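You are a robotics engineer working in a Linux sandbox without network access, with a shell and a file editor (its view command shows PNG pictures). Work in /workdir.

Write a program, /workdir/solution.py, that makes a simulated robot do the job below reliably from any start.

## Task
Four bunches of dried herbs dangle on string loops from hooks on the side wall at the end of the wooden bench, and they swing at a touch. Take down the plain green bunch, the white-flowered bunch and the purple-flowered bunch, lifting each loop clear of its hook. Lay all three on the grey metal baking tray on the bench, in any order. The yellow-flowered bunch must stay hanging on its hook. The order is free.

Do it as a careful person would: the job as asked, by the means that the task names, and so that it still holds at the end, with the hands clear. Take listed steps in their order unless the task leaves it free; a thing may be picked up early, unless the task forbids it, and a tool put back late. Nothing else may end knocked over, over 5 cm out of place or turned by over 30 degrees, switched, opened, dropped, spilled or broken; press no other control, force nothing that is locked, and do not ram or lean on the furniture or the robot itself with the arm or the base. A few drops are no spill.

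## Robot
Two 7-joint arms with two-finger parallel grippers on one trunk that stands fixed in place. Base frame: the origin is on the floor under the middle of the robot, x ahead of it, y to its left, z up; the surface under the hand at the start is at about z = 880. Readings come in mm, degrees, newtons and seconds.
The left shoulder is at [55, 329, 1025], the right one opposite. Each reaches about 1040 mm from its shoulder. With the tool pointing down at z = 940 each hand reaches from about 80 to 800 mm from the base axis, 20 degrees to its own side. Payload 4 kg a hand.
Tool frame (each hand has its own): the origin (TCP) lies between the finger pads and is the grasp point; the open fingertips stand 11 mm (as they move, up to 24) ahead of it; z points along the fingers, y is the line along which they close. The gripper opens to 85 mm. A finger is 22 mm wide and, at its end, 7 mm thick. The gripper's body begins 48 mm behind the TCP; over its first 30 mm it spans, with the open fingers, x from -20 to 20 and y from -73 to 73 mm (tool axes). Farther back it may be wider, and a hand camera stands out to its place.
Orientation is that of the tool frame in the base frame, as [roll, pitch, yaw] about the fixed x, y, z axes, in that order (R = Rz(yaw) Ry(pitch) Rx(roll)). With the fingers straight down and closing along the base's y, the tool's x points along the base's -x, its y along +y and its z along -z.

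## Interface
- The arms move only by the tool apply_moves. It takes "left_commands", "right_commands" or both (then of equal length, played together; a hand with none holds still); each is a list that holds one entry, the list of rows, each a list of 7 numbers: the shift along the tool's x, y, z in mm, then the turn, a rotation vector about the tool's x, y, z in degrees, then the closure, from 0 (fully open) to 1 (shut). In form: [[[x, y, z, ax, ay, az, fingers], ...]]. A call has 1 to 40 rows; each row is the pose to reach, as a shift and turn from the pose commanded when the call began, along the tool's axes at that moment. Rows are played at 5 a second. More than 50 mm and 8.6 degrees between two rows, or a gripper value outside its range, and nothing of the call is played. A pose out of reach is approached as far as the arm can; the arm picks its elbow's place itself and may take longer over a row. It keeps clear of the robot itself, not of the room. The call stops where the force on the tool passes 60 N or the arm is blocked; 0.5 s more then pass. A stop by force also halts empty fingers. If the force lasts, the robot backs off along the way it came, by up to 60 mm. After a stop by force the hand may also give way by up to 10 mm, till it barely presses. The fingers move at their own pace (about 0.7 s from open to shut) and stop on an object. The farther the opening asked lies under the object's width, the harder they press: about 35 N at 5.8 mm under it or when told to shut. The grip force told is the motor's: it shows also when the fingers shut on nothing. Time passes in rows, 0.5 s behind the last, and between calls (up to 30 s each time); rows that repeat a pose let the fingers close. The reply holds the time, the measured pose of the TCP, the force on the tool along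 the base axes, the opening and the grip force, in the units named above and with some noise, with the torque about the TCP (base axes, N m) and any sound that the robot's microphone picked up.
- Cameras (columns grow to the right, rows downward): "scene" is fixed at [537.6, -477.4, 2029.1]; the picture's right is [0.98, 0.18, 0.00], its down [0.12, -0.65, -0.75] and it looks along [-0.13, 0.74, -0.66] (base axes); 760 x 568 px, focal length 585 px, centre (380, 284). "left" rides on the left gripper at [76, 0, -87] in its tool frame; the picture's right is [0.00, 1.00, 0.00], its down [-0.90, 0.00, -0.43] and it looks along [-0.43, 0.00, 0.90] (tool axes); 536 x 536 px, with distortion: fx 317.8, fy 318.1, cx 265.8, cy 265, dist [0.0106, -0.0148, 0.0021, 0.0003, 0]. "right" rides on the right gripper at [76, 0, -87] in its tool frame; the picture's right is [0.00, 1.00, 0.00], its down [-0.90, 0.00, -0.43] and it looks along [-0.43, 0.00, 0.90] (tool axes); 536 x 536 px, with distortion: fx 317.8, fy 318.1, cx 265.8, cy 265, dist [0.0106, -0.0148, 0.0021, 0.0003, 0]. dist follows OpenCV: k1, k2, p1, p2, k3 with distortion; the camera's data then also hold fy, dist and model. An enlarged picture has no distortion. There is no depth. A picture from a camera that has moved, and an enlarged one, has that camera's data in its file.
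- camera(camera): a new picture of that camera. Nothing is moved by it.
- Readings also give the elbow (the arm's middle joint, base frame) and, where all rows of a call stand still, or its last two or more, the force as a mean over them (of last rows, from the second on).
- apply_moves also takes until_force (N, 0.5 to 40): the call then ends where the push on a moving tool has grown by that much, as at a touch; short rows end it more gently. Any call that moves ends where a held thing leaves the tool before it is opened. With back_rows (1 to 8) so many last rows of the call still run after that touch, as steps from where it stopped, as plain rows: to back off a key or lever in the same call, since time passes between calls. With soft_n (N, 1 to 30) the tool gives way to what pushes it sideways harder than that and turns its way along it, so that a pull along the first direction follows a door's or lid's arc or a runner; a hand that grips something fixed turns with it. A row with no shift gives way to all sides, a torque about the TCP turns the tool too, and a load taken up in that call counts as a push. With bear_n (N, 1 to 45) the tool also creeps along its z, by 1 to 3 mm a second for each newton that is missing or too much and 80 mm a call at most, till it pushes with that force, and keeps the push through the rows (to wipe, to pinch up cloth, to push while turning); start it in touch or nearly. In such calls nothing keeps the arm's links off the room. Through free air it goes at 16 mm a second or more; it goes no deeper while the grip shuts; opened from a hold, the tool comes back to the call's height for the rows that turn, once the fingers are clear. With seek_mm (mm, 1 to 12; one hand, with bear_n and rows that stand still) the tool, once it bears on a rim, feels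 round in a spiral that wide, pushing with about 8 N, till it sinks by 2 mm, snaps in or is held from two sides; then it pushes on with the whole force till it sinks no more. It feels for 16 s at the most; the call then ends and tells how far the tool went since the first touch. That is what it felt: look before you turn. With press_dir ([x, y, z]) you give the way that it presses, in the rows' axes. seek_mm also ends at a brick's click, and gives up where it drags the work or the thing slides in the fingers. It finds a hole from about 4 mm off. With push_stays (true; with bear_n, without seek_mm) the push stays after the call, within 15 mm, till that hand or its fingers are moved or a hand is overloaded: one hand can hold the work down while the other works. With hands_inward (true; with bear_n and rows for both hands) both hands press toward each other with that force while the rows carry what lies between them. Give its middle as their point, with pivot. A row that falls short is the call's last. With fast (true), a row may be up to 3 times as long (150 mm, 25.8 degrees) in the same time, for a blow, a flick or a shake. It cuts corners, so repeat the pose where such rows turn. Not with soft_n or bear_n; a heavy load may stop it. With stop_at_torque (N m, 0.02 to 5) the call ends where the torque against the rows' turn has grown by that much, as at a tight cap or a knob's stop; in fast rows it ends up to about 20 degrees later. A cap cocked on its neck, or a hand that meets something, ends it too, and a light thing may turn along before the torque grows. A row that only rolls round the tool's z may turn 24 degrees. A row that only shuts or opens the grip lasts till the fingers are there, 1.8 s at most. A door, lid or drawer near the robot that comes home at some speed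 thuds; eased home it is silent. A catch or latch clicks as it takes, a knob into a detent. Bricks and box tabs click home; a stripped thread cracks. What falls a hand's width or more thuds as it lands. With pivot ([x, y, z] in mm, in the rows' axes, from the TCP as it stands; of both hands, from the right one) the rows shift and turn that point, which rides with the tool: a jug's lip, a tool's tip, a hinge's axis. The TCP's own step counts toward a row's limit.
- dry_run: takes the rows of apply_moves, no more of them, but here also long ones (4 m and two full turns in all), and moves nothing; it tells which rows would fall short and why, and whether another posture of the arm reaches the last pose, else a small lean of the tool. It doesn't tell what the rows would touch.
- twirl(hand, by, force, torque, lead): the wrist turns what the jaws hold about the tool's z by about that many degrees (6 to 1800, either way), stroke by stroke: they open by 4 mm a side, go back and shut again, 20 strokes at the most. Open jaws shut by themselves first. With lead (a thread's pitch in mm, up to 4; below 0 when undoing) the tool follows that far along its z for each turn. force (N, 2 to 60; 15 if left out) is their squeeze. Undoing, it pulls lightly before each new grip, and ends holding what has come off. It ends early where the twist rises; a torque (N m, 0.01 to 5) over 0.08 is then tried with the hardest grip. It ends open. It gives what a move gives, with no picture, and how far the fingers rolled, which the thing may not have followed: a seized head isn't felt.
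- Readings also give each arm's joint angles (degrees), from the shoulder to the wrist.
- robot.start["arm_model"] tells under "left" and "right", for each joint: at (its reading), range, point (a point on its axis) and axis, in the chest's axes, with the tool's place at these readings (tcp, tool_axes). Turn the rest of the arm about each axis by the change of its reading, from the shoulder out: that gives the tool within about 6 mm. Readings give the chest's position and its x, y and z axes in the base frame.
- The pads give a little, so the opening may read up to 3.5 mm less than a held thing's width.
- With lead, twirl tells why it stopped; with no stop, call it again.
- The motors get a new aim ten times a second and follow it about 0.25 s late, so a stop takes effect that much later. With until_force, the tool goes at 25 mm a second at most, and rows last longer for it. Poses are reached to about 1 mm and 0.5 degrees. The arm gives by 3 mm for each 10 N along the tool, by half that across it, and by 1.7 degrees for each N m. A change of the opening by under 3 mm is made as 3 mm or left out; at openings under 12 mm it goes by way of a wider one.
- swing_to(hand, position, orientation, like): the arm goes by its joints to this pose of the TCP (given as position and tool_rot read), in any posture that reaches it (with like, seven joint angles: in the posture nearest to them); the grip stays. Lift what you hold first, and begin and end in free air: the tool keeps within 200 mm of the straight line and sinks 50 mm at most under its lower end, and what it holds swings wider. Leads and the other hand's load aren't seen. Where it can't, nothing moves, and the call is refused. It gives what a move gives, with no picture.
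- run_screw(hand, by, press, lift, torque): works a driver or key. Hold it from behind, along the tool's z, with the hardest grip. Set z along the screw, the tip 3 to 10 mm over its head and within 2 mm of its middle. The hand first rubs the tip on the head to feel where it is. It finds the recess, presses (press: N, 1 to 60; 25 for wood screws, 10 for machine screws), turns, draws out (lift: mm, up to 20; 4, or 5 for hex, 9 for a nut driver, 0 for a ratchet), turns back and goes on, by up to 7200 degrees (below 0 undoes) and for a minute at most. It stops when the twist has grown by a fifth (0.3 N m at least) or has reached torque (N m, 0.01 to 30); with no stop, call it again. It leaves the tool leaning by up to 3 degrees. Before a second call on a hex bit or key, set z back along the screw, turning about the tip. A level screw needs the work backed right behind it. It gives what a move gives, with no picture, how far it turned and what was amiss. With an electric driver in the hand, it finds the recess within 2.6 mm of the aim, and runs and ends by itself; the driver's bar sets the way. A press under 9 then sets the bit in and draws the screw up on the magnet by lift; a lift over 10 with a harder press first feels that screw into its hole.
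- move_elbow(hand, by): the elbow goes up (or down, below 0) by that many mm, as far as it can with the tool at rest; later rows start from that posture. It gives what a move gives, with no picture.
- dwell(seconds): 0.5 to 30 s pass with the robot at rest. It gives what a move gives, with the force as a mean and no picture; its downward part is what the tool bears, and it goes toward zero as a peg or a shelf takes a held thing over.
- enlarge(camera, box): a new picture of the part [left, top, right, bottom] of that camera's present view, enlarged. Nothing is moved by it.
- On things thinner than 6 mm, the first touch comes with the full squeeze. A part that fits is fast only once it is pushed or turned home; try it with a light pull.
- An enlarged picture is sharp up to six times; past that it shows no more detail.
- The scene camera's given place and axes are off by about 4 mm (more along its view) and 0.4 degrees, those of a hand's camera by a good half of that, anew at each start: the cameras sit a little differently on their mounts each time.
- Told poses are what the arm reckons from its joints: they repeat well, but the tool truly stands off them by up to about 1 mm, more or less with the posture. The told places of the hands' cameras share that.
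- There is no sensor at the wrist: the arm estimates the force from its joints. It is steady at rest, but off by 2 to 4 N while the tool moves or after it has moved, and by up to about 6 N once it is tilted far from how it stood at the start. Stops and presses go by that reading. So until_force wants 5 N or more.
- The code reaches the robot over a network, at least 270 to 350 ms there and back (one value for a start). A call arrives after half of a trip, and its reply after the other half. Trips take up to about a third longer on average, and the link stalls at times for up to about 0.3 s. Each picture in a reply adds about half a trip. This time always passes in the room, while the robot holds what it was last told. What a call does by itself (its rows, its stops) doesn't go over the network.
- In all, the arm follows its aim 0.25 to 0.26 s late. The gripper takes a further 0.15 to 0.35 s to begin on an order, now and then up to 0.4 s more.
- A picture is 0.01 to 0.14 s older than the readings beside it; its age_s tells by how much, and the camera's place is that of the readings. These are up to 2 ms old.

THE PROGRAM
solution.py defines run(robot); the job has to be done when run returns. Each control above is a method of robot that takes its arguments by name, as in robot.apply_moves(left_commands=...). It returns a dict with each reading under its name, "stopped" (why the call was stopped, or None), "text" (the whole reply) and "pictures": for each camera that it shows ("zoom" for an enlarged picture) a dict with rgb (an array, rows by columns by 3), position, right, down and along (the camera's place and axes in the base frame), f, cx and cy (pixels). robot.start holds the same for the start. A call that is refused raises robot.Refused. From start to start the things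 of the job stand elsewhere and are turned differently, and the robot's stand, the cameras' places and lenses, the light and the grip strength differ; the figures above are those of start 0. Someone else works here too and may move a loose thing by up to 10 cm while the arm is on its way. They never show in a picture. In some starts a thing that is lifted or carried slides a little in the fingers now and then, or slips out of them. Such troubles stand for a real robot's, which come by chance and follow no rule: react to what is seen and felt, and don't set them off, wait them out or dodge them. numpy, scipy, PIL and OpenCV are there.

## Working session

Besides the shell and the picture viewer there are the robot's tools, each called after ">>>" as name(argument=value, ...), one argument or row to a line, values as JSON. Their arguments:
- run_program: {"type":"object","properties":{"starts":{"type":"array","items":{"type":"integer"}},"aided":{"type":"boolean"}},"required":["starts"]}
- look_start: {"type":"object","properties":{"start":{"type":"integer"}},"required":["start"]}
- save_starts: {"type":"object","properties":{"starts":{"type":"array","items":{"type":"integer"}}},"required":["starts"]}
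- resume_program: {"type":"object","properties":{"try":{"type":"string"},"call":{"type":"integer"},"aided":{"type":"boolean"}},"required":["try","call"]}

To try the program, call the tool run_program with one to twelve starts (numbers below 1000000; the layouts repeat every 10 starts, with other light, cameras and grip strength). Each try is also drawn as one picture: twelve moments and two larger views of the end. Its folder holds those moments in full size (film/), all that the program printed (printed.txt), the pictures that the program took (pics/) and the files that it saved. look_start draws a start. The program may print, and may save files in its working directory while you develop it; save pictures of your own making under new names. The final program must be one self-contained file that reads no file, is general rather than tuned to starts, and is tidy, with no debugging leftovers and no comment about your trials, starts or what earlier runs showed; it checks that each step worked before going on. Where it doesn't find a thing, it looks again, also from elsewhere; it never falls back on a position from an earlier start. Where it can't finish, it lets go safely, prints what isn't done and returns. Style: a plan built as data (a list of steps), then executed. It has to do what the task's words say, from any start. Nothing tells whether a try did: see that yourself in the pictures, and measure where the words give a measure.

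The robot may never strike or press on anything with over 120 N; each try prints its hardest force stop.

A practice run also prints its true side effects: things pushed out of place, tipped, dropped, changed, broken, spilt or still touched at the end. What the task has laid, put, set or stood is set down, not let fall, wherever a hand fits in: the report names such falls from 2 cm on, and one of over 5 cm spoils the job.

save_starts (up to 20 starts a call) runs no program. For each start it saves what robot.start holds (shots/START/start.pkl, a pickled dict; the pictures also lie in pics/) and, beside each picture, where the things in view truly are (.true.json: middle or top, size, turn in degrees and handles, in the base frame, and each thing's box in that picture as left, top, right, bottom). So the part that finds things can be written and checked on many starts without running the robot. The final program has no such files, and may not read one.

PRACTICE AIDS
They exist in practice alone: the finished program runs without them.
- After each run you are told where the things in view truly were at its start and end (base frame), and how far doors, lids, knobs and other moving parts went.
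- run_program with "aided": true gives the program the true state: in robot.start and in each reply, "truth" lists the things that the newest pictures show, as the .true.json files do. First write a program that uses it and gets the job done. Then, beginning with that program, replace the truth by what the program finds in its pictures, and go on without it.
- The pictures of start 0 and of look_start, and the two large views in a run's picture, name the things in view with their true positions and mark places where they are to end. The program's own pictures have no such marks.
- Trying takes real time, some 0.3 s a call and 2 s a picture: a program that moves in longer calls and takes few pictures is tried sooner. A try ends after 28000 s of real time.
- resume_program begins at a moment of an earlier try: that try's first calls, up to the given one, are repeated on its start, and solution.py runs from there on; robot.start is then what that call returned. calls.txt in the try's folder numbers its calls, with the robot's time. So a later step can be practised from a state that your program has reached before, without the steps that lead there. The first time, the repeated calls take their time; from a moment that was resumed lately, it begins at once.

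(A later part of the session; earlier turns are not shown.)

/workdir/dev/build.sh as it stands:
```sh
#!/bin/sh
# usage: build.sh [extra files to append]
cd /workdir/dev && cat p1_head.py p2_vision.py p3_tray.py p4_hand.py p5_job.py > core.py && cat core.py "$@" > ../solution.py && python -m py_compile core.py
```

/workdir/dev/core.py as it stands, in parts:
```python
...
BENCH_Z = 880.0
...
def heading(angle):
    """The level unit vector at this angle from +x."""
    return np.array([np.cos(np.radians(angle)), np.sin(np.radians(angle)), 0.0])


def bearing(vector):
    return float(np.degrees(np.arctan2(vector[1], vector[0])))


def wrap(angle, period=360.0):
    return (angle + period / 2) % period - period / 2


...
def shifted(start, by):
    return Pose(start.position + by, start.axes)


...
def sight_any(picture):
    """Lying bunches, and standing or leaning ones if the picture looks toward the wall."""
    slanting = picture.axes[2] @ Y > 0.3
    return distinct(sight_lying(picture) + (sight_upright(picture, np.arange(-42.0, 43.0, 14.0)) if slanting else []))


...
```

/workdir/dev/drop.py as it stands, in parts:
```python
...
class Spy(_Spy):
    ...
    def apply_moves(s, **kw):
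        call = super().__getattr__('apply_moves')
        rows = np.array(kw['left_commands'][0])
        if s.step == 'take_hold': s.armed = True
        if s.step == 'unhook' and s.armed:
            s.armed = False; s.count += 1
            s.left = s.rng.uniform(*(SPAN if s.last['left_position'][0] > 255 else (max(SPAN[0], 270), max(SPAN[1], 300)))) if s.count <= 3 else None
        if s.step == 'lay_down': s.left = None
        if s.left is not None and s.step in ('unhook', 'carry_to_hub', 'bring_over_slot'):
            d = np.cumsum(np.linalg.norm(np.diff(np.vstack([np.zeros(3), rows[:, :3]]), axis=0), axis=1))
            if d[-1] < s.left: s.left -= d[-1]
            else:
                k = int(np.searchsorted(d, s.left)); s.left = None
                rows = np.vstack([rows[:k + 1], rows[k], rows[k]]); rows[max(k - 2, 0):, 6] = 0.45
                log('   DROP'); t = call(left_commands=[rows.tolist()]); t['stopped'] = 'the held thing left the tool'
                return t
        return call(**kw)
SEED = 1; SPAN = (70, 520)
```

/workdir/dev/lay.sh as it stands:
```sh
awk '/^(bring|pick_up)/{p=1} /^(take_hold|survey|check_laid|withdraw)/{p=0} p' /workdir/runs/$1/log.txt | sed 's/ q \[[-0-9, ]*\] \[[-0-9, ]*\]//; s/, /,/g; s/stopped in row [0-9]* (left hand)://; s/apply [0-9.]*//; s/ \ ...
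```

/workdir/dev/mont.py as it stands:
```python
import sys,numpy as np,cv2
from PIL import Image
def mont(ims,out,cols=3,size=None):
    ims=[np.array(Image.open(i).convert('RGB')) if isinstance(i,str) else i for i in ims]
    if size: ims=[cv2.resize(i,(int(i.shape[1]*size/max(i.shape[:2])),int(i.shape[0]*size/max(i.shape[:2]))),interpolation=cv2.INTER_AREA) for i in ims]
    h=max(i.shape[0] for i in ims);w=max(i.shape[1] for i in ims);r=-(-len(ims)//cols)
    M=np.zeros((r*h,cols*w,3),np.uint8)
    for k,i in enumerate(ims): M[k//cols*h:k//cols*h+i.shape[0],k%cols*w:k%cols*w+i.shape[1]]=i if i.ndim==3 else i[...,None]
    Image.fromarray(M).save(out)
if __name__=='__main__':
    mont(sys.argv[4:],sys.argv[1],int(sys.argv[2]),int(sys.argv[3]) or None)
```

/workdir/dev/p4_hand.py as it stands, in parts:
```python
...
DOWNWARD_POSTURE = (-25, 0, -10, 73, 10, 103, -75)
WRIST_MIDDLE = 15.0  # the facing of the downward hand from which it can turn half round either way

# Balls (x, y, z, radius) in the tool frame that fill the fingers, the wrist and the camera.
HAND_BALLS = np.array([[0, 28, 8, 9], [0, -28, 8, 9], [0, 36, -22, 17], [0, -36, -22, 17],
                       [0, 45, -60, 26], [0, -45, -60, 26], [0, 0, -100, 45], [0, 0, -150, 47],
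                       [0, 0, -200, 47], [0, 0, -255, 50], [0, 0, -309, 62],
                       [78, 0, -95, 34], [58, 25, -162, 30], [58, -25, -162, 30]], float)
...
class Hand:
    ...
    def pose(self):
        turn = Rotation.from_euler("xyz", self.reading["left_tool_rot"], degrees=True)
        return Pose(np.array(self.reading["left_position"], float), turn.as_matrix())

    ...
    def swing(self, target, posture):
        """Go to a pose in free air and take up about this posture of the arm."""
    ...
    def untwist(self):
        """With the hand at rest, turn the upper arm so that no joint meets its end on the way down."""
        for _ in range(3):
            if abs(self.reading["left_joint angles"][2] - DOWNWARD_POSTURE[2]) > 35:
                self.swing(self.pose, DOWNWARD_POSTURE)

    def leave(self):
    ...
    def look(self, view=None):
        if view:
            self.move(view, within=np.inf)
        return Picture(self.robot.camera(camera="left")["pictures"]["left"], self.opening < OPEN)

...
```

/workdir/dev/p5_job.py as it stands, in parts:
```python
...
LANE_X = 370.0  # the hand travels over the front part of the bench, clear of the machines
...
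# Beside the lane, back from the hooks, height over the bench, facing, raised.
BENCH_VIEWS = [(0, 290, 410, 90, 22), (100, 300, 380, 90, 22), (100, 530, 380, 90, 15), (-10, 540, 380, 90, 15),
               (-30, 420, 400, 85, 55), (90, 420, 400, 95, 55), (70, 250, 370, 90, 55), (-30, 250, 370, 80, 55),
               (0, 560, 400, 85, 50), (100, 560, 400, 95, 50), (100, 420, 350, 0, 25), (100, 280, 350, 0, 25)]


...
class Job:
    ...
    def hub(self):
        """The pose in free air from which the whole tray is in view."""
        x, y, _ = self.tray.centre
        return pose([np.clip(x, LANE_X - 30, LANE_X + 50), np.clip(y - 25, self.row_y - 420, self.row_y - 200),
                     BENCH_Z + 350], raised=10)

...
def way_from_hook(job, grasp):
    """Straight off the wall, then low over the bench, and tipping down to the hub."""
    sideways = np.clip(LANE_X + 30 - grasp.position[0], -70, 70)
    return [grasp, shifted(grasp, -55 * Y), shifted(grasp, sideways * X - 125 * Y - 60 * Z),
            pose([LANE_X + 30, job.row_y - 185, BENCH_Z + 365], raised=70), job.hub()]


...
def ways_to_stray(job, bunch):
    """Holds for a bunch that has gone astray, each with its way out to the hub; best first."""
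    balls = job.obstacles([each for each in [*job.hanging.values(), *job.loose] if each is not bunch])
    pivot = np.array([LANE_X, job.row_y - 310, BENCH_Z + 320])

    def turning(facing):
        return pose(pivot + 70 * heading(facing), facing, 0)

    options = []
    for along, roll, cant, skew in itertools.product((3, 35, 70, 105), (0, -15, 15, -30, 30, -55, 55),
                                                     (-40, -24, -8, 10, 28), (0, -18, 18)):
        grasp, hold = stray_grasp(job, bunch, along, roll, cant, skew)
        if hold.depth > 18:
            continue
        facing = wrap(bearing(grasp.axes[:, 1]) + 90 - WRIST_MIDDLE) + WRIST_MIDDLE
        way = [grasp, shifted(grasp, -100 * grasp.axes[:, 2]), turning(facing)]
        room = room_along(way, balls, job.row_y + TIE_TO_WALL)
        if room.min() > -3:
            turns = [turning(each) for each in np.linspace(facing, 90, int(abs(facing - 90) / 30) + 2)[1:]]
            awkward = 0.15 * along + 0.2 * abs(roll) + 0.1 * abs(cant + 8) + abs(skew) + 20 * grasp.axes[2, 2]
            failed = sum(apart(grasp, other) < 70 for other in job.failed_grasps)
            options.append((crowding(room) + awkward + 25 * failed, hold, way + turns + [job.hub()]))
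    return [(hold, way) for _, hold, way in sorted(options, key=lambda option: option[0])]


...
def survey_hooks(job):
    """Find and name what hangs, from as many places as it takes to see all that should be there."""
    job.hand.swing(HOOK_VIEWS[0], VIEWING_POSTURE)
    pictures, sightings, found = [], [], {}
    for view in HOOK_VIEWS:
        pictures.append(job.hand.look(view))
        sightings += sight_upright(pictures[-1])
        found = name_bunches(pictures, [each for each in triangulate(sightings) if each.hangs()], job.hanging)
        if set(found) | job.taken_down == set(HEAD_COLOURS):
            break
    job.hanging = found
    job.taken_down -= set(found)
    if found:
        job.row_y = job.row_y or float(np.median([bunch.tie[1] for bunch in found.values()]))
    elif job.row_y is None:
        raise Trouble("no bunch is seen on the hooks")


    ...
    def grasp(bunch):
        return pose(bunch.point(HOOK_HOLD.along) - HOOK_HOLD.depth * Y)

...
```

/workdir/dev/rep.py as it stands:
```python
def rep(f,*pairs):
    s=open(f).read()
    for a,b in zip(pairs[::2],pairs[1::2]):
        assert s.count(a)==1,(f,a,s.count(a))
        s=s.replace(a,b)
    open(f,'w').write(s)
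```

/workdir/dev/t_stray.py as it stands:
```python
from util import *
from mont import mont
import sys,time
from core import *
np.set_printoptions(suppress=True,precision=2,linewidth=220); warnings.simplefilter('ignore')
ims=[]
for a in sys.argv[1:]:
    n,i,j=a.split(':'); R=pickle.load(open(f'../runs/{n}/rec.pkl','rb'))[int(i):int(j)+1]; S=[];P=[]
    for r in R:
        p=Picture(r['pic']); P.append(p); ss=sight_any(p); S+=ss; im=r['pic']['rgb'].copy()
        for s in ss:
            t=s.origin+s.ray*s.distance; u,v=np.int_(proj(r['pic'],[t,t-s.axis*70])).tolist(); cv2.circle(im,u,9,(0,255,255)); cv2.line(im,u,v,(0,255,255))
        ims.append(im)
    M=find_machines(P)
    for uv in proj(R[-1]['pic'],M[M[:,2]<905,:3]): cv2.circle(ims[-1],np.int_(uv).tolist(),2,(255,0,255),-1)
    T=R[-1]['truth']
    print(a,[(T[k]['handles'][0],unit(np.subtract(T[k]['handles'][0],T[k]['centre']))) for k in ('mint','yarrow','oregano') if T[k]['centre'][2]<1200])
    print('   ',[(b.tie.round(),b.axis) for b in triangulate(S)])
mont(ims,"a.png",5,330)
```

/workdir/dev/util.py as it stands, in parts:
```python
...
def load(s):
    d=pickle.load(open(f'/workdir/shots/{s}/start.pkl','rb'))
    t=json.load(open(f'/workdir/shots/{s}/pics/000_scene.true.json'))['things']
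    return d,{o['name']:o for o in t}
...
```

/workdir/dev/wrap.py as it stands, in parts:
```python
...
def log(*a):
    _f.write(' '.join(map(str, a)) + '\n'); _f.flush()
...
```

```bash
cd /workdir/dev && cat > falls.py <<'EOF'
import glob,re,sys,numpy as np
dx={0:0,1:0,2:-50,3:0,4:-50,5:50,6:50,7:-50,8:0,9:0}; dy={0:0,1:-100,2:0,3:-100,4:-100,5:-50,6:0,7:-100,8:-50,9:0}
for f in sorted(glob.glob(f'/workdir/runs/{sys.argv[1]}/log.txt')):
    L=open(f).read().split('\n'); n=f.split('/')[-2]; k=int(n.split('start')[1])%10; o=np.array([dx[k],dy[k],0]); step=name=''
    for i,l in enumerate(L):
        if l and l[0]!=' ':
            step=l.split(' ')[0]
            if step=='unhook': name={'white':'yarrow','purple':'oregano','green':'mint'}[l.split("'")[1]]
        fake='DROP' in L[i-1]
        if fake or ('left the tool' in l and step in('unhook','carry_to_hub','bring_over_slot','lay_down')):
            p=np.array(eval(re.search(r'\[.*?\]',l)[0]))-o; end=None
            for m in L[i:]:
                if m.startswith(('take_hold','pick_up')): break
                g=re.search(name+r':(\[.*?\])/(-?\d+)/(\d+)',m)
                if g: end=(np.array(eval(g[1]))-o,g[2],g[3])
            print(n,'fake' if fake else 'REAL',step[:6],name,p,'->',*(end or []))
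EOF
python falls.py '0[01]*'; grep -B9 -A1 "left the tool" ../runs/014_start3/log.txt | head -12 | cut -c1-70; sed -n '/DROP/{x;p;x;n;p};h' ../runs/014_start1/log.txt | cut -c1-130
```

```text
008_start1 fake carry_ yarrow [ 364  472 1280] -> [240 159 929] -111 88
008_start1 fake carry_ oregano [ 369  586 1359] -> [-96 723  23] 129 95
008_start1 fake carry_ mint [ 365  491 1294] -> [523 176 938] -67 85
008_start7 fake unhook yarrow [ 352  686 1392] -> [281 373 911] -96 94
008_start7 fake bring_ oregano [ 428  594 1132] -> [517 609 905] 125 95
008_start7 fake carry_ mint [ 415  593 1347] -> [552 529 903] -82 95
008_start9 fake carry_ yarrow [ 366  470 1294] -> [480 123 910] -70 94
008_start9 REAL unhook oregano [ 449  718 1394] -> [572 428 903] -58 95
008_start9 fake carry_ oregano [ 437  462 1200] -> [573 486 913] -67 92
008_start9 fake carry_ mint [ 369  537 1333] -> [658 287 914] -65 92
009_start1 fake carry_ yarrow [ 384  515 1239] -> [ 392  468 1110] 0 0
009_start1 fake carry_ oregano [ 401  620 1288] -> [481 294 907] -74 95
009_start1 fake carry_ mint [ 388  536 1240] -> [454 738 934] 77 89
009_start3 fake carry_ yarrow [ 402  571 1243] -> [373 247 900] -94 98
009_start3 fake carry_ oregano [ 405  430 1234] -> [445 522 915] 110 92
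009_start3 REAL lay_do oregano [441 381 948] -> [454 367 900] 82 98
009_start3 fake carry_ mint [ 401  548 1242] -> [708 465 896] -7 98
009_start9 fake carry_ yarrow [ 390  524 1241] -> [632 774 892] 42 99
009_start9 REAL unhook oregano [ 420  676 1359] -> [-93 542  16] 132 98
009_start9 fake carry_ mint [ 400  594 1246] -> [445 266 900] -73 99
012_start4 REAL lay_do yarrow [ 348  644 1036] -> [346 614 910] 88 99
012_start4 REAL bring_ oregano [ 405  584 1150] -> [403 747 905] 98 96
014_start1 fake carry_ yarrow [ 395  621 1287] -> [-48 411  16] 160 98
014_start1 fake carry_ oregano [ 400  621 1288] -> [ 55 537  16] 29 98
014_start1 fake carry_ mint [ 388  535 1240] -> [ 390  455 1110] 0 0
014_start3 REAL unhook yarrow [ 367  675 1353] -> [-43 575  16] -170 98
014_start3 fake carry_ oregano [ 403  500 1240] -> [296 144 913] -115 93
014_start3 fake carry_ mint [ 405  476 1238] -> [396 742 894] 133 99
014_start6 fake carry_ yarrow [ 350  624 1289] -> [229 277 909] -108 96
014_start6 fake carry_ oregano [ 335  432 1234] -> [492 742 896] 70 98
014_start6 fake carry_ mint [ 348  573 1243] -> [483 313 912] -58 96
014_start7 fake bring_ yarrow [ 379  574 1220] -> [376 575 903] 90 101
014_start7 fake unhook oregano [ 451  686 1368] -> [238 646 930] -162 88
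014_start7 fake carry_ mint [ 444  584 1243] -> [197 717 915] 173 92
   pic 4 [410.0, 219.0] 61.0
   apply 37.8 [321, 677, 1364] F [-3, 2, 0] w 85.2 0.0 q [-75, -9, -56
   apply 40.0 [320, 676, 1363] F [-3, 2, 0] w 26.8 0.9 q [-75, -9, -56
   apply 41.9 [320, 676, 1363] F [-3, 2, 0] w 25.6 13.6 q [-75, -9, -5
   apply 43.7 [320, 676, 1363] F [-3, 2, 0] w 25.2 19.5 q [-75, -9, -5
   apply 45.3 [320, 676, 1363] F [-3, 2, 0] w 24.8 34.1 q [-75, -9, -5
unhook ('white',)
   apply 47.5 [321, 676, 1392] F [-2, 1, 0] w 24.8 33.7 q [-74, -10, -
   apply 53.3 [356, 585, 1361] F [-2, 3, 0] w 24.8 33.7 q [-92, -10, -
   apply 55.0 [367, 575, 1353] F [-2, 2, 0] w 13.6 0.2 q [-98, -13, -9
   apply 56.3 [367, 574, 1353] F [-4, 2, 0] w 13.6 0.0 q [-98, -13, -9
carry_to_hub ()
   apply 53.6 [395, 521, 1287] F [-2, 0, -2] w 46.8 0.2 q [-106, -21, -101, 99, 60, 78, -101] [94, 169, 1413]  heard: thud, thud
carry_to_hub ()
   apply 196.3 [400, 521, 1288] F [-5, 0, 0] w 46.8 0.0 q [-105, -26, -94, 98, 55, 73, -97] [99, 141, 1398]  heard: thud, thud, th
carry_to_hub ()
   apply 340.6 [388, 435, 1240] F [-2, 0, 0] w 46.4 0.1 q [-18, 10, -50, 85, 54, 112, -111] [123, 359, 1440]  heard: thud
```

```bash
cd /workdir && for r in 014_start7 014_start6; do awk '/^pick_up/{print l; p=1} /^(bring|withdraw)/{p=0} p; /apply|swing/{l=$0}' runs/$r/log.txt | sed 's/, /,/g; s/F \[[-0-9,]*\] w [0-9.]* [0-9.]*//; s/apply [0-9.]*//; s/\(\.[0-9][0-9]\)[0-9]*/\1/g' | grep -v " pic" | cut -c1-100 | awk '{k=substr($0,1,13)} k!=o{print} {o=k}'; done
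```

```text
   swing 123.9 [341,442,1230]  q [-12,-2,0,75,10,104,-75] [45,331,1445] 
pick_up (Bunch(tie=array([328.03,477.54,908.90]),axis=array([ 0.03, 0.99,-0.07 ])),)
   dry every row is in reach
    [373,435,1200]  q [-15,2,3,75,0,101,-68] [79,341,1445] 
    [327,468,1015]  q [-18,0,6,112,3,65,-65] [59,335,1446] 
    [327,469,1015]  q [-18,0,6,112,3,65,-65] [59,335,1446] 
    [326,474,916]  q [-19,8,6,124,3,44,-64] [119,355,1441] 
    [327,475,915]  q [-19,8,7,124,2,44,-63] [120,357,1439] 
    [326,474,916]  q [-19,8,7,124,2,44,-63] [118,357,1440] 
    [328,468,1015]  q [-17,0,6,112,3,66,-65] [62,336,1445] 
carry_to_hub ()
    [340,442,1230]  q [-10,-2,1,75,9,104,-75] [43,331,1444] 
   swing 294.2 [340,442,1230]  q [-10,-2,0,75,10,104,-75] [43,331,1445] 
pick_up (Bunch(tie=array([185.16,543.80  ,932.06]),axis=array([-0.95 ,-0.29, 0.02])),)
   dry every row is in reach
    [431,333,1200]  q [-10,9,-11,68,1,102,26] [124,347,1440] 
    [303,344,1200]  q [-10,-8,-5,85,0,102,168] [-3,324,1441] 
    [221,513,1065]  q [49,-25,66,108,22,90,174] [-47,469,1406] 
    [201,548,1045]  q [53,-29,71,109,29,91,172] [-52,498,1393] stopped in row 5 (left hand): the arm
   FAILED
   swing 413.9 [339,442,1230]  q [-12,-2,0,75,10,104,-75] [42,331,1445] 
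pick_up (Bunch(tie=array([184.18,545.61  ,931.18]),axis=array([-0.97,-0.24 , 0.01])),)
   dry every row is in reach
    [302,349,1200]  q [-60,-11,-41,84,-7,103,-175] [11,258,1437] 
    [191,497,1051]  q [-61,-24,-11,124,1,65,-142] [-28,179,1408] 
    [178,516,1032]  q [-62,-24,-8,128,2,58,-139] [-26,180,1407] 
    [187,544,936]  q [-64,-10,-9,141,6,32,-143] [22,263,1439] 
    [178,516,1032]  q [-62,-24,-7,128,2,58,-138] [-25,179,1408] 
carry_to_hub ()
    [339,428,1199]  q [-50,0,-30,79,0,101,-95] [48,326,1444] 
    [340,442,1230]  q [-46,-1,-32,74,9,104,-73] [46,323,1445] 
   swing 603.3 [341,442,1230]  q [-11,-2,0,75,10,104,-75] [45,331,1445] 
pick_up (Bunch(tie=array([141.42,617.69,914.95]),axis=array([-0.98, 0.17,-0.05])),)
   dry every row is in reach
    [300,376,1201]  q [-16,-8,-3,85,0,102,-158] [0,318,1440] 
    [197,545,1073]  q [-28,-7,21,108,5,80,-120] [11,310,1442] 
    [154,616,1021]  q [-36,1,31,110,4,69,-103] [66,343,1445] 
    [145,618,922]  q [-40,10,33,123,-1,49,-96] [115,385,1438] 
    [154,615,1021]  q [-35,1,32,110,4,69,-104] [64,341,1445] 
carry_to_hub ()
    [352,431,1198]  q [-14,0,4,78,0,101,-87] [60,335,1446] 
    [340,443,1230]  q [-11,-2,1,75,9,103,-75] [42,331,1445] 
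   swing 103.1 [380,361,1229]  q [-12,3,-17,70,11,107,-92] [84,340,1444] 
pick_up (Bunch(tie=array([274.75,273.20,915.41]),axis=array([-0.35,-0.93,-0.05])),)
   dry every row is in reach
    [436,462,1200]  q [-30,13,-15,63,3,103,23] [141,384,1434] 
    [345,405,1200]  q [-37,-1,-21,79,0,102,126] [47,327,1444] 
    [280,285,1023]  q [-38,-10,-34,118,-10,72,118] [-7,286,1438] 
    [279,286,1023]  q [-38,-10,-34,118,-10,72,118] [-7,286,1438] 
    [282,274,924]  q [-33,2,-40,131,-4,48,106] [65,342,1444] 
    [279,286,1024]  q [-38,-10,-34,118,-11,72,119] [-7,285,1438] 
carry_to_hub ()
    [434,448,1200]  q [-32,13,-21,64,5,103,32] [134,385,1435] 
    [377,412,1222]  q [-17,2,-9,71,7,104,-80] [75,341,1445] 
    [380,361,1230]  q [-9,3,-14,70,11,107,-91] [80,339,1445] 
   swing 281.6 [380,360,1230]  q [-9,3,-14,70,11,107,-91] [81,339,1445] 
pick_up (Bunch(tie=array([542.81,749.25,890.67]),axis=array([ 0.32, 0.93,-0.15])),)
   dry every row is in reach
    [392,537,1200]  q [-34,12,-3,64,0,103,-39] [128,383,1436] 
    [500,664,1038]  q [-32,26,0,74,8,69,-40] [217,437,1400] 
    [523,690,1004]  q [-32,31,1,74,9,62,-40] [240,451,1386] 
    [522,690,1004]  q [-32,30,1,74,9,62,-40] [239,450,1385] 
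    [531,714,907]  q [-34,38,0,78,10,51,-42] [275,483,1352] 
    [531,713,907]  q [-34,38,0,78,10,51,-42] [275,483,1352] 
    [522,690,1004]  q [-32,31,0,74,9,62,-41] [239,452,1386] 
carry_to_hub ()
    [380,361,1231]  q [-8,3,-13,69,10,107,-91] [82,338,1444] 
   swing 534.3 [379,362,1230]  q [115,-3,109,72,13,107,-92] [80,341,1445] 
pick_up (Bunch(tie=array([532.40,310.08,913.78]),axis=array([ 0.51,-0.85,-0.05])),)
   dry every row is in reach
    [437,458,1200]  q [112,-27,94,65,29,109,4] [145,500,1401] 
    [405,411,1199]  q [108,-28,78,73,30,110,39] [132,515,1396] 
    [528,320,1024]  q [133,-42,97,86,40,83,23] [260,524,1339] 
    [535,316,923]  q [135,-49,103,95,48,71,18] [293,543,1303] 
    [526,320,1024]  q [132,-42,97,86,40,83,24] [258,527,1340] 
carry_to_hub ()
    [425,511,1200]  q [110,-22,111,63,21,107,-27] [128,469,1416] 
    [380,361,1229]  q [117,-2,113,72,12,106,-90] [77,332,1445] 
```

```bash
cd /workdir && awk '/^survey_bench/{n++} n==6' runs/014_start6/log.txt | sed 's/, /,/g; s/F \[[-0-9,]*\] w [0-9.]* [0-9.]*//; s/apply [0-9.]*//' | grep -v " pic" | cut -c1-90 | head -21; cat dev/kin.py | head -40; python - <<'EOF'
import pickle
d=pickle.load(open('/workdir/shots/0/start.pkl','rb'))
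m=d['arm_model']['left']; print({k:(v if k!='joints' else [(j['range'],j['point']) for j in v]) for k,v in m.items()} if isinstance(m,dict) else m); print([k for k in d if 'chest' in k])
EOF
```

```text
survey_bench ()
    [380,361,1230]  q [-117,-10,-101,69,-1,106,-74] [87,248,1436] 
   swing 413.3 [380,362,1230]  q [-11,3,-16,70,10,107,-91] [80,340,1445] 
    [370,491,1290]  q [-17,4,-10,60,24,110,-73] [86,344,1443] 
    [471,480,1260]  q [-11,17,-11,50,27,110,-79] [181,360,1427] 
    [469,280,1259]  q [38,21,42,44,1,117,-88] [189,234,1413] 
    [359,242,1260]  q [59,6,37,62,11,116,-107] [93,287,1442] 
    [341,361,1280]  q [80,3,44,84,48,117,-107] [72,302,1445] 
    [460,362,1280]  q [54,27,51,59,35,109,-89] [180,172,1396] 
    [440,531,1250]  q [49,12,54,83,44,86,-88] [128,263,1434] 
    [340,531,1250]  q [65,-16,38,103,63,103,-101] [19,436,1429] 
    [370,222,1279]  q [85,27,68,61,26,117,-91] [83,130,1395] 
    [418,222,1280]  q [74,43,93,50,5,117,-72] [148,50,1326] 
    [470,359,1231]  q [135,5,150,82,-9,78,14] [41,287,1442] 
    [470,501,1230]  q [121,-2,155,75,-13,81,34] [82,333,1445] 
    [380,362,1229]  q [125,-2,121,72,12,107,-90] [81,332,1445] 
   swing 520.8 [380,362,1229]  q [119,-3,114,72,12,107,-91] [80,337,1445] 
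   swing 527.6 [380,362,1230]  q [117,-3,111,72,13,107,-91] [79,338,1445] 
   swing 534.3 [379,362,1230]  q [115,-3,109,72,13,107,-92] [80,341,1445] 
   => [380. 330.] 90 slot -1 [([353.0,410.0,903.0],[-0.12,0.99,-0.1],0),([532.0,310.0,914.
pick_up (Bunch(tie=array([532.40022045,310.08901225,913.78670709]),axis=array([ 0.51416651
import numpy as np
from scipy.spatial.transform import Rotation as Ro, Slerp
from util import *
class Arm:
    def __init__(s,start):
        m=start['arm_model']['left']; c=np.array(start['chest position'])
        s.at=np.array(m['at']); s.pt=np.array(m['point'])+c; s.ax=np.array(m['axis']); s.ax/=np.linalg.norm(s.ax,axis=1)[:,None]
        s.tcp=np.array(m['tcp'])+c; s.R=np.array(m['tool_axes']).T; s.rng=np.array(m['range'])
    def fk(s,q):
        R=np.eye(3); t=np.zeros(3); P=[];A=[]
        for i in range(7):
            p=R@s.pt[i]+t; a=R@s.ax[i]; P.append(p);A.append(a)
            Ri=Ro.from_rotvec(a*np.radians(q[i]-s.at[i])).as_matrix()
            R=Ri@R; t=Ri@(t-p)+p
        return R@s.tcp+t,R@s.R,np.array(P),np.array(A)
    def ik(s,q,p,R,n=6):
        q=np.array(q,float)
        for _ in range(n):
            x,Rc,P,A=s.fk(q)
            J=np.vstack([np.cross(A,x-P).T/300,A.T])
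            e=np.r_[(p-x)/300,Ro.from_matrix(R@Rc.T).as_rotvec()]
            q+=np.degrees(J.T@np.linalg.solve(J@J.T+1e-4*np.eye(6),e))
        return q
    def path(s,q,p1,R1,n=25):
        p0,R0,_,_=s.fk(q); sl=Slerp([0,1],Ro.from_matrix([R0,R1])); out=[]
        for t in np.linspace(0,1,n)[1:]:
            q=s.ik(q,p0+(np.array(p1)-p0)*t,sl(t).as_matrix(),3); out.append(q)
        return np.array(out)
def frame(z,x):
    z=np.array(z,float);z/=np.linalg.norm(z);x=np.array(x,float);x-=z*(x@z);x/=np.linalg.norm(x)
    return np.c_[x,np.cross(z,x),z]
if __name__=='__main__':
    np.set_printoptions(suppress=True,precision=0,linewidth=200)
    for s in range(20): print(s,load(s)[0]['left_joint angles'],load(s)[0]['left_elbow'])
    for s in (0,4):
        d,t=load(s); a=Arm(d); q=a.at; o=off(s)
        D=frame([0,0,-1],[-1,0,0]); Dy=frame([0,0,-1],[0,1,0]); H=frame([0,1,0],[0,0,1])
        tr=np.array(t['baking tray']['centre'])
        for name,p,R in [('home',[374,335,1200],D),('home2',[374,335,1200],Dy),('survey',[380,400,1367],H),('pre',np.array([190,680,1367])+o,H),('mint',np.array([190,780,1367])+o,H),('out',np.array([190,700,1390])+o,H),('over',np.array([380,650,1300])+o,H),('above',tr+[0,70,200],Dy),('lay',tr+[-70,70,20],Dy)]:
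            Q=a.path(q,p,R); q=Q[-1]; print(s,name,q,a.fk(q)[2][3],np.abs(Q).max(0))
{'at': [-101.61, 5.35, -32.31, 86.41, 2.85, 89.05, -110.63], 'range': [[-175.0, 175.0], [-126.0, 126.0], [-175.0, 175.0], [2.0, 145.0], [-175.0, 175.0], [-117.0, 117.0], [-175.0, 175.0]], 'point': [[60.0, 330.0, -128.4], [54.7, 328.9, 0.0], [44.5, 346.9, 209.5], [46.6, 363.8, 419.2], [126.0, 556.6, 416.2], [163.5, 655.7, 414.4], [163.7, 655.6, 247.0]], 'axis': [[0.0, 0.0, -1.0], [-0.9795, -0.2012, 0.0], [-0.0188, 0.0913, 0.9956], [-0.9349, 0.3513, -0.0498], [0.3524, 0.9357, -0.0164], [-0.9358, 0.3525, -0.0001], [0.0001, 0.0001, -1.0]], 'slides': [False, False, False, False, False, False, False], 'tcp': [163.7, 655.7, 104.9], 'tool_axes': [[-1.0, 0.0003, -0.0001], [0.0003, 1.0, 0.0001], [0.0001, 0.0001, -1.0]]}
['chest position', 'chest axes']
```

```bash
cd /workdir/dev && python t_stray.py 014_start3:29:33 014_start3:40:41
```

```text
014_start3:29:33 [([-43.0, 475.0, 16.0], array([-0.98, -0.17, -0.13])), ([296.0, 44.0, 913.0], array([-0.43, -0.9 , -0.06]))]
    []
014_start3:40:41 [([-43.0, 475.0, 16.0], array([-0.98, -0.17, -0.13])), ([296.0, 44.0, 913.0], array([-0.43, -0.9 , -0.06]))]
    []
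```

View /workdir/dev/a.png

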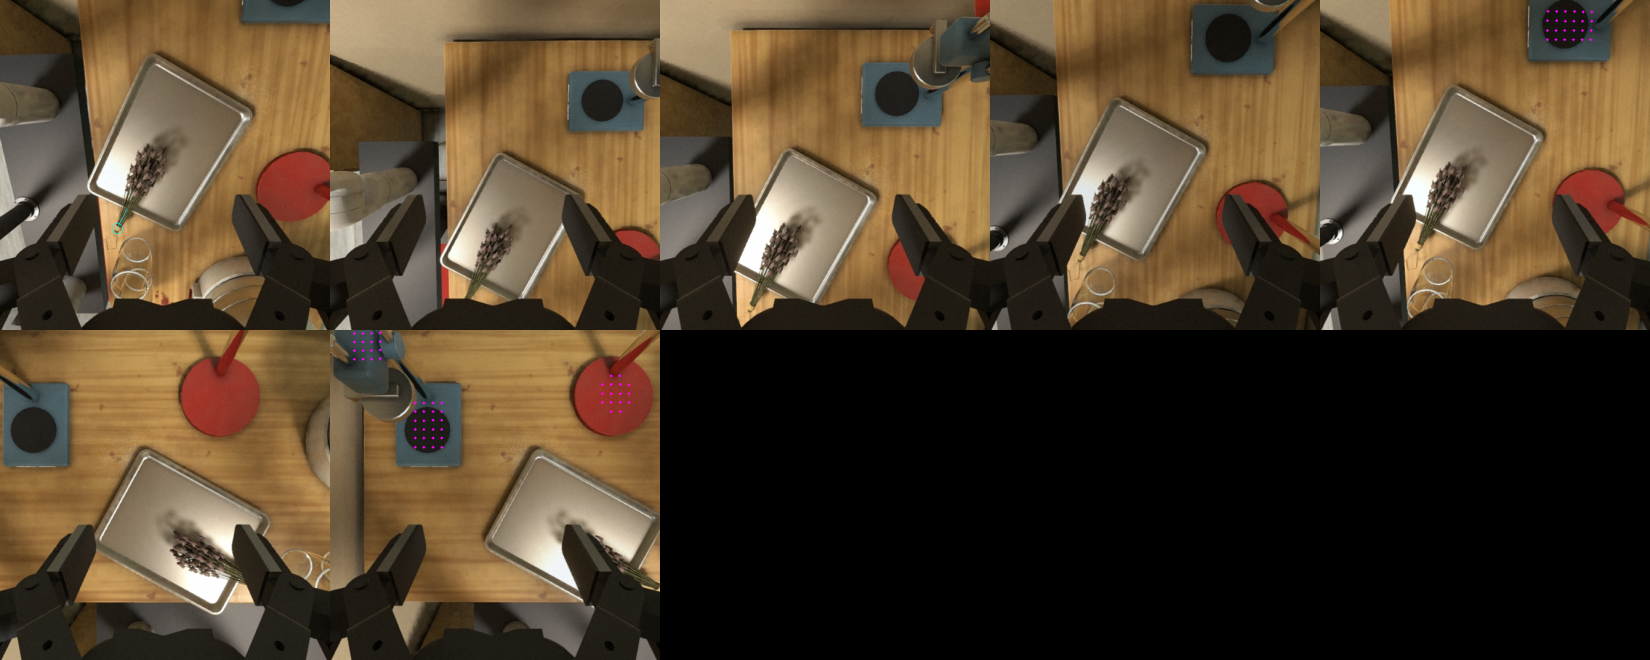

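```bash
cd /workdir/dev && python - <<'EOF'
from rep import rep
rep('p4_hand.py','''WRIST_MIDDLE = 15.0  # the facing of the downward hand from which it can turn half round either way
''','''SHOULDER = np.array([55.0, 329.0, 1025.0])
WRIST_SPAN = 160.0  # how far the downward hand may face away from the line out from the shoulder
''')
rep('p5_job.py',
'''BENCH_VIEWS = [(0, 290, 410, 90, 22), (100, 300, 380, 90, 22), (100, 530, 380, 90, 15), (-10, 540, 380, 90, 15),
               (-30, 420, 400, 85, 55), (90, 420, 400, 95, 55), (70, 250, 370, 90, 55), (-30, 250, 370, 80, 55),
               (0, 560, 400, 85, 50), (100, 560, 400, 95, 50), (100, 420, 350, 0, 25), (100, 280, 350, 0, 25)]
''','''BENCH_VIEWS = [(0, 290, 410, 90, 22), (100, 300, 380, 90, 22), (100, 490, 380, 90, 15),
               (-10, 500, 380, 90, 15), (-10, 590, 380, 90, -5), (90, 590, 380, 90, -5),
               (100, 560, 400, 95, 50), (0, 560, 400, 85, 50), (-30, 420, 400, 85, 55),
               (90, 420, 400, 95, 55), (70, 250, 370, 90, 55), (-30, 250, 370, 80, 55),
               (100, 280, 350, 0, 25), (100, 420, 350, 0, 25)]
''',
'''    """Straight off the wall, then low over the bench, and tipping down to the hub."""
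    sideways = np.clip(LANE_X + 30 - grasp.position[0], -70, 70)
    return [grasp, shifted(grasp, -55 * Y), shifted(grasp, sideways * X - 125 * Y - 60 * Z),
            pose([LANE_X + 30, job.row_y - 185, BENCH_Z + 365], raised=70), job.hub()]
''','''    """Straight off the wall, down to just over the bench, and tipping over to the hub."""
    return [grasp, shifted(grasp, -57 * Y), shifted(grasp, -78 * Y - 42 * Z),
            pose([LANE_X + 30, job.row_y - 170, BENCH_Z + 355], raised=78), job.hub()]
''',
'''    def turning(facing):
        return pose(pivot + 70 * heading(facing), facing, 0)
''','''    def turning(facing):
        facing = np.clip(facing, *(bearing(pivot - SHOULDER) + side * WRIST_SPAN for side in (-0.9, 0.9)))
        return pose(pivot + 70 * heading(facing), facing, 0)
''',
'''        if hold.depth > 18:
            continue
        facing = wrap(bearing(grasp.axes[:, 1]) + 90 - WRIST_MIDDLE) + WRIST_MIDDLE
''','''        outward = bearing(grasp.position + grasp.axes @ HAND_BALLS[-1, :3] - SHOULDER)
        facing = outward + wrap(bearing(grasp.axes[:, 1]) + 90 - outward)
        if hold.depth > 18 or abs(facing - outward) > WRIST_SPAN:
            continue
''',
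'''        pictures.append(job.hand.look(view))
        sightings += sight_any(pictures[-1])
''','''        pictures.append(job.hand.look(view))
        job.hand.untwist()
        sightings += sight_any(pictures[-1])
''')
rep('p4_hand.py','''        for _ in range(3):
            if abs(self.reading["left_joint angles"][2] - DOWNWARD_POSTURE[2]) > 35:
                self.swing(self.pose, DOWNWARD_POSTURE)
''','''        if abs(self.reading["left_joint angles"][2] - DOWNWARD_POSTURE[2]) > 35:
            self.swing(self.pose, DOWNWARD_POSTURE)
''')
EOF
sed -i 's/^SEED = 1; SPAN = (70, 520)/SEED = 2; SPAN = (70, 330)/; s/max(SPAN\[0\], 270)/max(SPAN[0], 300)/; s/max(SPAN\[1\], 300)/max(SPAN[1], 450)/' drop.py; ./build.sh wrap.py drop.py
```

```text
(no output)
```

>>> run_program(
  starts=[3,7,12],
  aided=true,
)

```text
start 3: the program ran to its end; ended at 742 s after 255 calls; force stops 0; side effects: oregano bunch on the floor; oregano bunch was dropped, not set down; yarrow bunch was dropped, not set down; mint bunch was dropped, not set down; picture: runs/015_start3/film.png
truly, at the start (base frame, mm): dried mint bunch middle [190.0, 680.0, 1295.0], turned 0.0 degrees; baking tray middle [410.0, 219.0, 889.0], turned 61.0 degrees; dried yarrow bunch middle [320.0, 680.0, 1295.0], turned 0.0 degrees; dried oregano bunch middle [450.0, 680.0, 1295.0], turned 0.0 degrees; dried tansy bunch middle [580.0, 680.0, 1295.0], turned 0.0 degrees; pitter plunger middle [400.0, -490.0, 1045.0], slid to -0.0 (shut 0.0, open 36.0); cherry middle [342.0, -368.0, 894.0], turned 86.0 degrees; cherry middle [328.0, -352.0, 894.0], turned 176.0 degrees; cherry middle [329.0, -384.0, 894.0], turned -6.0 degrees; cherry middle [316.0, -369.0, 894.0], turned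 -103.0 degrees; cherry saucer middle [330.0, -370.0, 888.0], turned -90.0 degrees; cherry pitter middle [407.0, -490.0, 942.0], turned -90.0 degrees; washed jar middle [330.0, -150.0, 939.0], turned -90.0 degrees; jar steriliser lid middle [618.0, -200.0, 1104.0], turned to -0.0 degrees (shut 0.0, open 92.0); jar steriliser switch middle [474.0, -172.0, 914.0], turned to -12.0 degrees (shut -12.0, open 12.0); jar steriliser middle [621.0, -200.0, 985.0], turned -90.0 degrees
truly, at the end (base frame, mm): dried mint bunch middle [466.0, 191.0, 909.0], turned 166.0 degrees; baking tray middle [410.0, 218.0, 889.0], turned 61.0 degrees; dried yarrow bunch middle [398.0, 220.0, 913.0], turned -42.0 degrees; dried tansy bunch middle [580.0, 680.0, 1295.0], turned 0.0 degrees; pitter plunger middle [400.0, -490.0, 1045.0], slid to -0.0 (shut 0.0, open 36.0); cherry middle [342.0, -368.0, 894.0], turned 86.0 degrees; cherry middle [328.0, -352.0, 894.0], turned 176.0 degrees; cherry middle [329.0, -384.0, 894.0], turned -6.0 degrees; cherry middle [316.0, -369.0, 894.0], turned -103.0 degrees; cherry saucer middle [330.0, -370.0, 888.0], turned -90.0 degrees; cherry pitter middle [407.0, -490.0, 942.0], turned -90.0 degrees; washed jar middle [330.0, -150.0, 939.0], turned -90.0 degrees; jar steriliser lid middle [618.0, -200.0, 1104.0], turned to -0.0 degrees (shut 0.0, open 92.0); jar steriliser switch middle [474.0, -172.0, 914.0], turned to -12.0 degrees (shut -12.0, open 12.0); capper ram middle [700.0, 130.0, 1154.0], slid to 0.0 (shut 0.0, open 35.0); jar steriliser middle [621.0, -200.0, 985.0], turned -90.0 degrees
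truly, parts that move: pitter plunger slides from 0 (shut) to 36 (open) mm: -0 at the start, -0 to -0 on the way, -0 at the end; jar steriliser lid turns from 0 (shut) to 92 (open) degrees: -0 at the start, -0 to -0 on the way, -0 at the end; jar steriliser switch turns from -12 (shut) to 12 (open) degrees: -12 at the start, -12 to -12 on the way, -12 at the end; seamer lever turns from 0 (shut) to 85 (open) degrees: -0 at the start, -0 to -0 on the way, -0 at the end; capper ram slides from 0 (shut) to 35 (open) mm: 0 at the start, 0 to 0 on the way, 0 at the end; seamer ram slides from 0 (shut) to 40 (open) mm: 0 at the start, 0 to 0 on the way, 0 at the end; seamer crank turns from 0 (shut) to 360 (open) degrees: -0 at the start, -0 to -0 on the way, -0 at the end
carry_to_hub: there is no bunch in the fingers
carry_to_hub: there is no bunch in the fingers
carry_to_hub: there is no bunch in the fingers
Not done: only 2 of 3 bunches are seen on the tray

start 7: the program ran to its end; ended at 754 s after 282 calls; force stops 0; side effects: oregano bunch was dropped, not set down; yarrow bunch was dropped, not set down; mint bunch was dropped, not set down; picture: runs/015_start7/film.png
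truly, at the start (base frame, mm): dried mint bunch middle [140.0, 680.0, 1295.0], turned 0.0 degrees; baking tray middle [328.0, 467.0, 889.0], turned -84.0 degrees; dried yarrow bunch middle [270.0, 680.0, 1295.0], turned 0.0 degrees; dried oregano bunch middle [400.0, 680.0, 1295.0], turned 0.0 degrees; dried tansy bunch middle [530.0, 680.0, 1295.0], turned 0.0 degrees; pitter plunger middle [350.0, -490.0, 1045.0], slid to -0.0 (shut 0.0, open 36.0); jar steriliser lid middle [568.0, -200.0, 1104.0], turned to -0.0 degrees (shut 0.0, open 92.0); cherry middle [292.0, -368.0, 894.0], turned 86.0 degrees; cherry pitter middle [357.0, -490.0, 942.0], turned -90.0 degrees; cherry middle [278.0, -352.0, 894.0], turned 176.0 degrees; cherry middle [279.0, -384.0, 894.0], turned -6.0 degrees; cherry middle [266.0, -369.0, 894.0], turned -103.0 degrees; cherry saucer middle [280.0, -370.0, 888.0], turned -90.0 degrees; jar steriliser switch middle [424.0, -172.0, 914.0], turned to -12.0 degrees (shut -12.0, open 12.0); washed jar middle [280.0, -150.0, 939.0], turned -90.0 degrees; jar steriliser middle [571.0, -200.0, 985.0], turned -90.0 degrees
truly, at the end (base frame, mm): dried mint bunch middle [258.0, 477.0, 914.0], turned -4.0 degrees; baking tray middle [328.0, 467.0, 889.0], turned -84.0 degrees; dried yarrow bunch middle [361.0, 465.0, 913.0], turned -23.0 degrees; dried oregano bunch middle [415.0, 474.0, 909.0], turned 1.0 degrees; dried tansy bunch middle [530.0, 680.0, 1295.0], turned 0.0 degrees; pitter plunger middle [350.0, -490.0, 1045.0], slid to -0.0 (shut 0.0, open 36.0); jar steriliser lid middle [568.0, -200.0, 1104.0], turned to -0.0 degrees (shut 0.0, open 92.0); cherry middle [292.0, -368.0, 894.0], turned 86.0 degrees; cherry pitter middle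 [357.0, -490.0, 942.0], turned -90.0 degrees; cherry middle [278.0, -352.0, 894.0], turned 176.0 degrees; cherry middle [279.0, -384.0, 894.0], turned -6.0 degrees; cherry middle [266.0, -369.0, 894.0], turned -103.0 degrees; cherry saucer middle [280.0, -370.0, 888.0], turned -90.0 degrees; jar steriliser switch middle [424.0, -172.0, 914.0], turned to -12.0 degrees (shut -12.0, open 12.0); seamer lever middle [620.0, 512.0, 1218.0], turned to -0.0 degrees (shut 0.0, open 85.0); washed jar middle [280.0, -150.0, 939.0], turned -90.0 degrees
truly, parts that move: pitter plunger slides from 0 (shut) to 36 (open) mm: -0 at the start, -0 to -0 on the way, -0 at the end; jar steriliser lid turns from 0 (shut) to 92 (open) degrees: -0 at the start, -0 to -0 on the way, -0 at the end; jar steriliser switch turns from -12 (shut) to 12 (open) degrees: -12 at the start, -12 to -12 on the way, -12 at the end; seamer lever turns from 0 (shut) to 85 (open) degrees: -0 at the start, -0 to -0 on the way, -0 at the end; capper ram slides from 0 (shut) to 35 (open) mm: 0 at the start, 0 to 0 on the way, 0 at the end; seamer ram slides from 0 (shut) to 40 (open) mm: 0 at the start, 0 to 0 on the way, 0 at the end; capper lever turns from 0 (shut) to 85 (open) degrees: -0 at the start, -0 to -0 on the way, -0 at the end; seamer crank turns from 0 (shut) to 360 (open) degrees: -0 at the start, -0 to -0 on the way, -0 at the end
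carry_to_hub: there is no bunch in the fingers
unhook: there is no bunch in the fingers
lay_down: the hand does not get down to the tray
carry_to_hub: there is no bunch in the fingers
carry_to_hub: there is no bunch in the fingers
lay_down: there is no bunch in the fingers
Done: three bunches lie on the tray and the yellow one still hangs.

start 12: the program ran to its end; ended at 819 s after 258 calls; force stops 0; side effects: oregano bunch was dropped, not set down; yarrow bunch was dropped, not set down; mint bunch was dropped, not set down; picture: runs/015_start12/film.png
truly, at the start (base frame, mm): dried mint bunch middle [140.0, 780.0, 1295.0], turned 0.0 degrees; baking tray middle [320.0, 349.0, 889.0], turned 2.0 degrees; dried yarrow bunch middle [270.0, 780.0, 1295.0], turned 0.0 degrees; dried oregano bunch middle [400.0, 780.0, 1295.0], turned 0.0 degrees; dried tansy bunch middle [530.0, 780.0, 1295.0], turned 0.0 degrees; pitter plunger middle [350.0, -390.0, 1045.0], slid to -0.0 (shut 0.0, open 36.0); cherry pitter middle [357.0, -390.0, 942.0], turned -90.0 degrees; cherry middle [292.0, -268.0, 894.0], turned 86.0 degrees; cherry middle [279.0, -284.0, 894.0], turned -6.0 degrees; cherry middle [266.0, -269.0, 894.0], turned -103.0 degrees; cherry middle [278.0, -252.0, 894.0], turned 176.0 degrees; cherry saucer middle [280.0, -270.0, 888.0], turned -90.0 degrees; jar steriliser lid middle [568.0, -100.0, 1104.0], turned to -0.0 degrees (shut 0.0, open 92.0); jar steriliser switch middle [424.0, -72.0, 914.0], turned to -12.0 degrees (shut -12.0, open 12.0); washed jar middle [280.0, -50.0, 939.0], turned -90.0 degrees; jar steriliser middle [571.0, -100.0, 985.0], turned -90.0 degrees
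truly, at the end (base frame, mm): dried mint bunch middle [319.0, 282.0, 913.0], turned 87.0 degrees; baking tray middle [320.0, 349.0, 889.0], turned 2.0 degrees; dried yarrow bunch middle [317.0, 366.0, 913.0], turned 91.0 degrees; dried oregano bunch middle [142.0, 646.0, 902.0], turned 116.0 degrees; dried tansy bunch middle [530.0, 780.0, 1295.0], turned 0.0 degrees; pitter plunger middle [350.0, -390.0, 1045.0], slid to -0.0 (shut 0.0, open 36.0); cherry pitter middle [357.0, -390.0, 942.0], turned -90.0 degrees; cherry middle [292.0, -268.0, 894.0], turned 86.0 degrees; cherry middle [279.0, -284.0, 894.0], turned -6.0 degrees; cherry middle [266.0, -269.0, 894.0], turned -103.0 degrees; cherry middle [278.0, -252.0, 894.0], turned 176.0 degrees; cherry saucer middle [280.0, -270.0, 888.0], turned -90.0 degrees; seamer lever middle [620.0, 464.0, 1218.0], turned to -0.0 degrees (shut 0.0, open 85.0); jar steriliser lid middle [568.0, -100.0, 1104.0], turned to -0.0 degrees (shut 0.0, open 92.0); seamer ram middle [590.0, 504.0, 1061.0], slid to 0.0 (shut 0.0, open 40.0); jar steriliser switch middle [424.0, -72.0, 914.0], turned to -12.0 degrees (shut -12.0, open 12.0)
truly, parts that move: pitter plunger slides from 0 (shut) to 36 (open) mm: -0 at the start, -0 to -0 on the way, -0 at the end; jar steriliser lid turns from 0 (shut) to 92 (open) degrees: -0 at the start, -0 to -0 on the way, -0 at the end; jar steriliser switch turns from -12 (shut) to 12 (open) degrees: -12 at the start, -12 to -12 on the way, -12 at the end; seamer lever turns from 0 (shut) to 85 (open) degrees: -0 at the start, -0 to -0 on the way, -0 at the end; seamer ram slides from 0 (shut) to 40 (open) mm: 0 at the start, 0 to 0 on the way, 0 at the end; capper ram slides from 0 (shut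) to 35 (open) mm: 0 at the start, 0 to 0 on the way, 0 at the end; capper lever turns from 0 (shut) to 85 (open) degrees: -0 at the start, -0 to -0 on the way, -0 at the end; seamer crank turns from 0 (shut) to 360 (open) degrees: -0 at the start, -0 to -0 on the way, -0 at the end
carry_to_hub: there is no bunch in the fingers
carry_to_hub: there is no bunch in the fingers
carry_to_hub: there is no bunch in the fingers
Not done: only 2 of 3 bunches are seen on the tray
```

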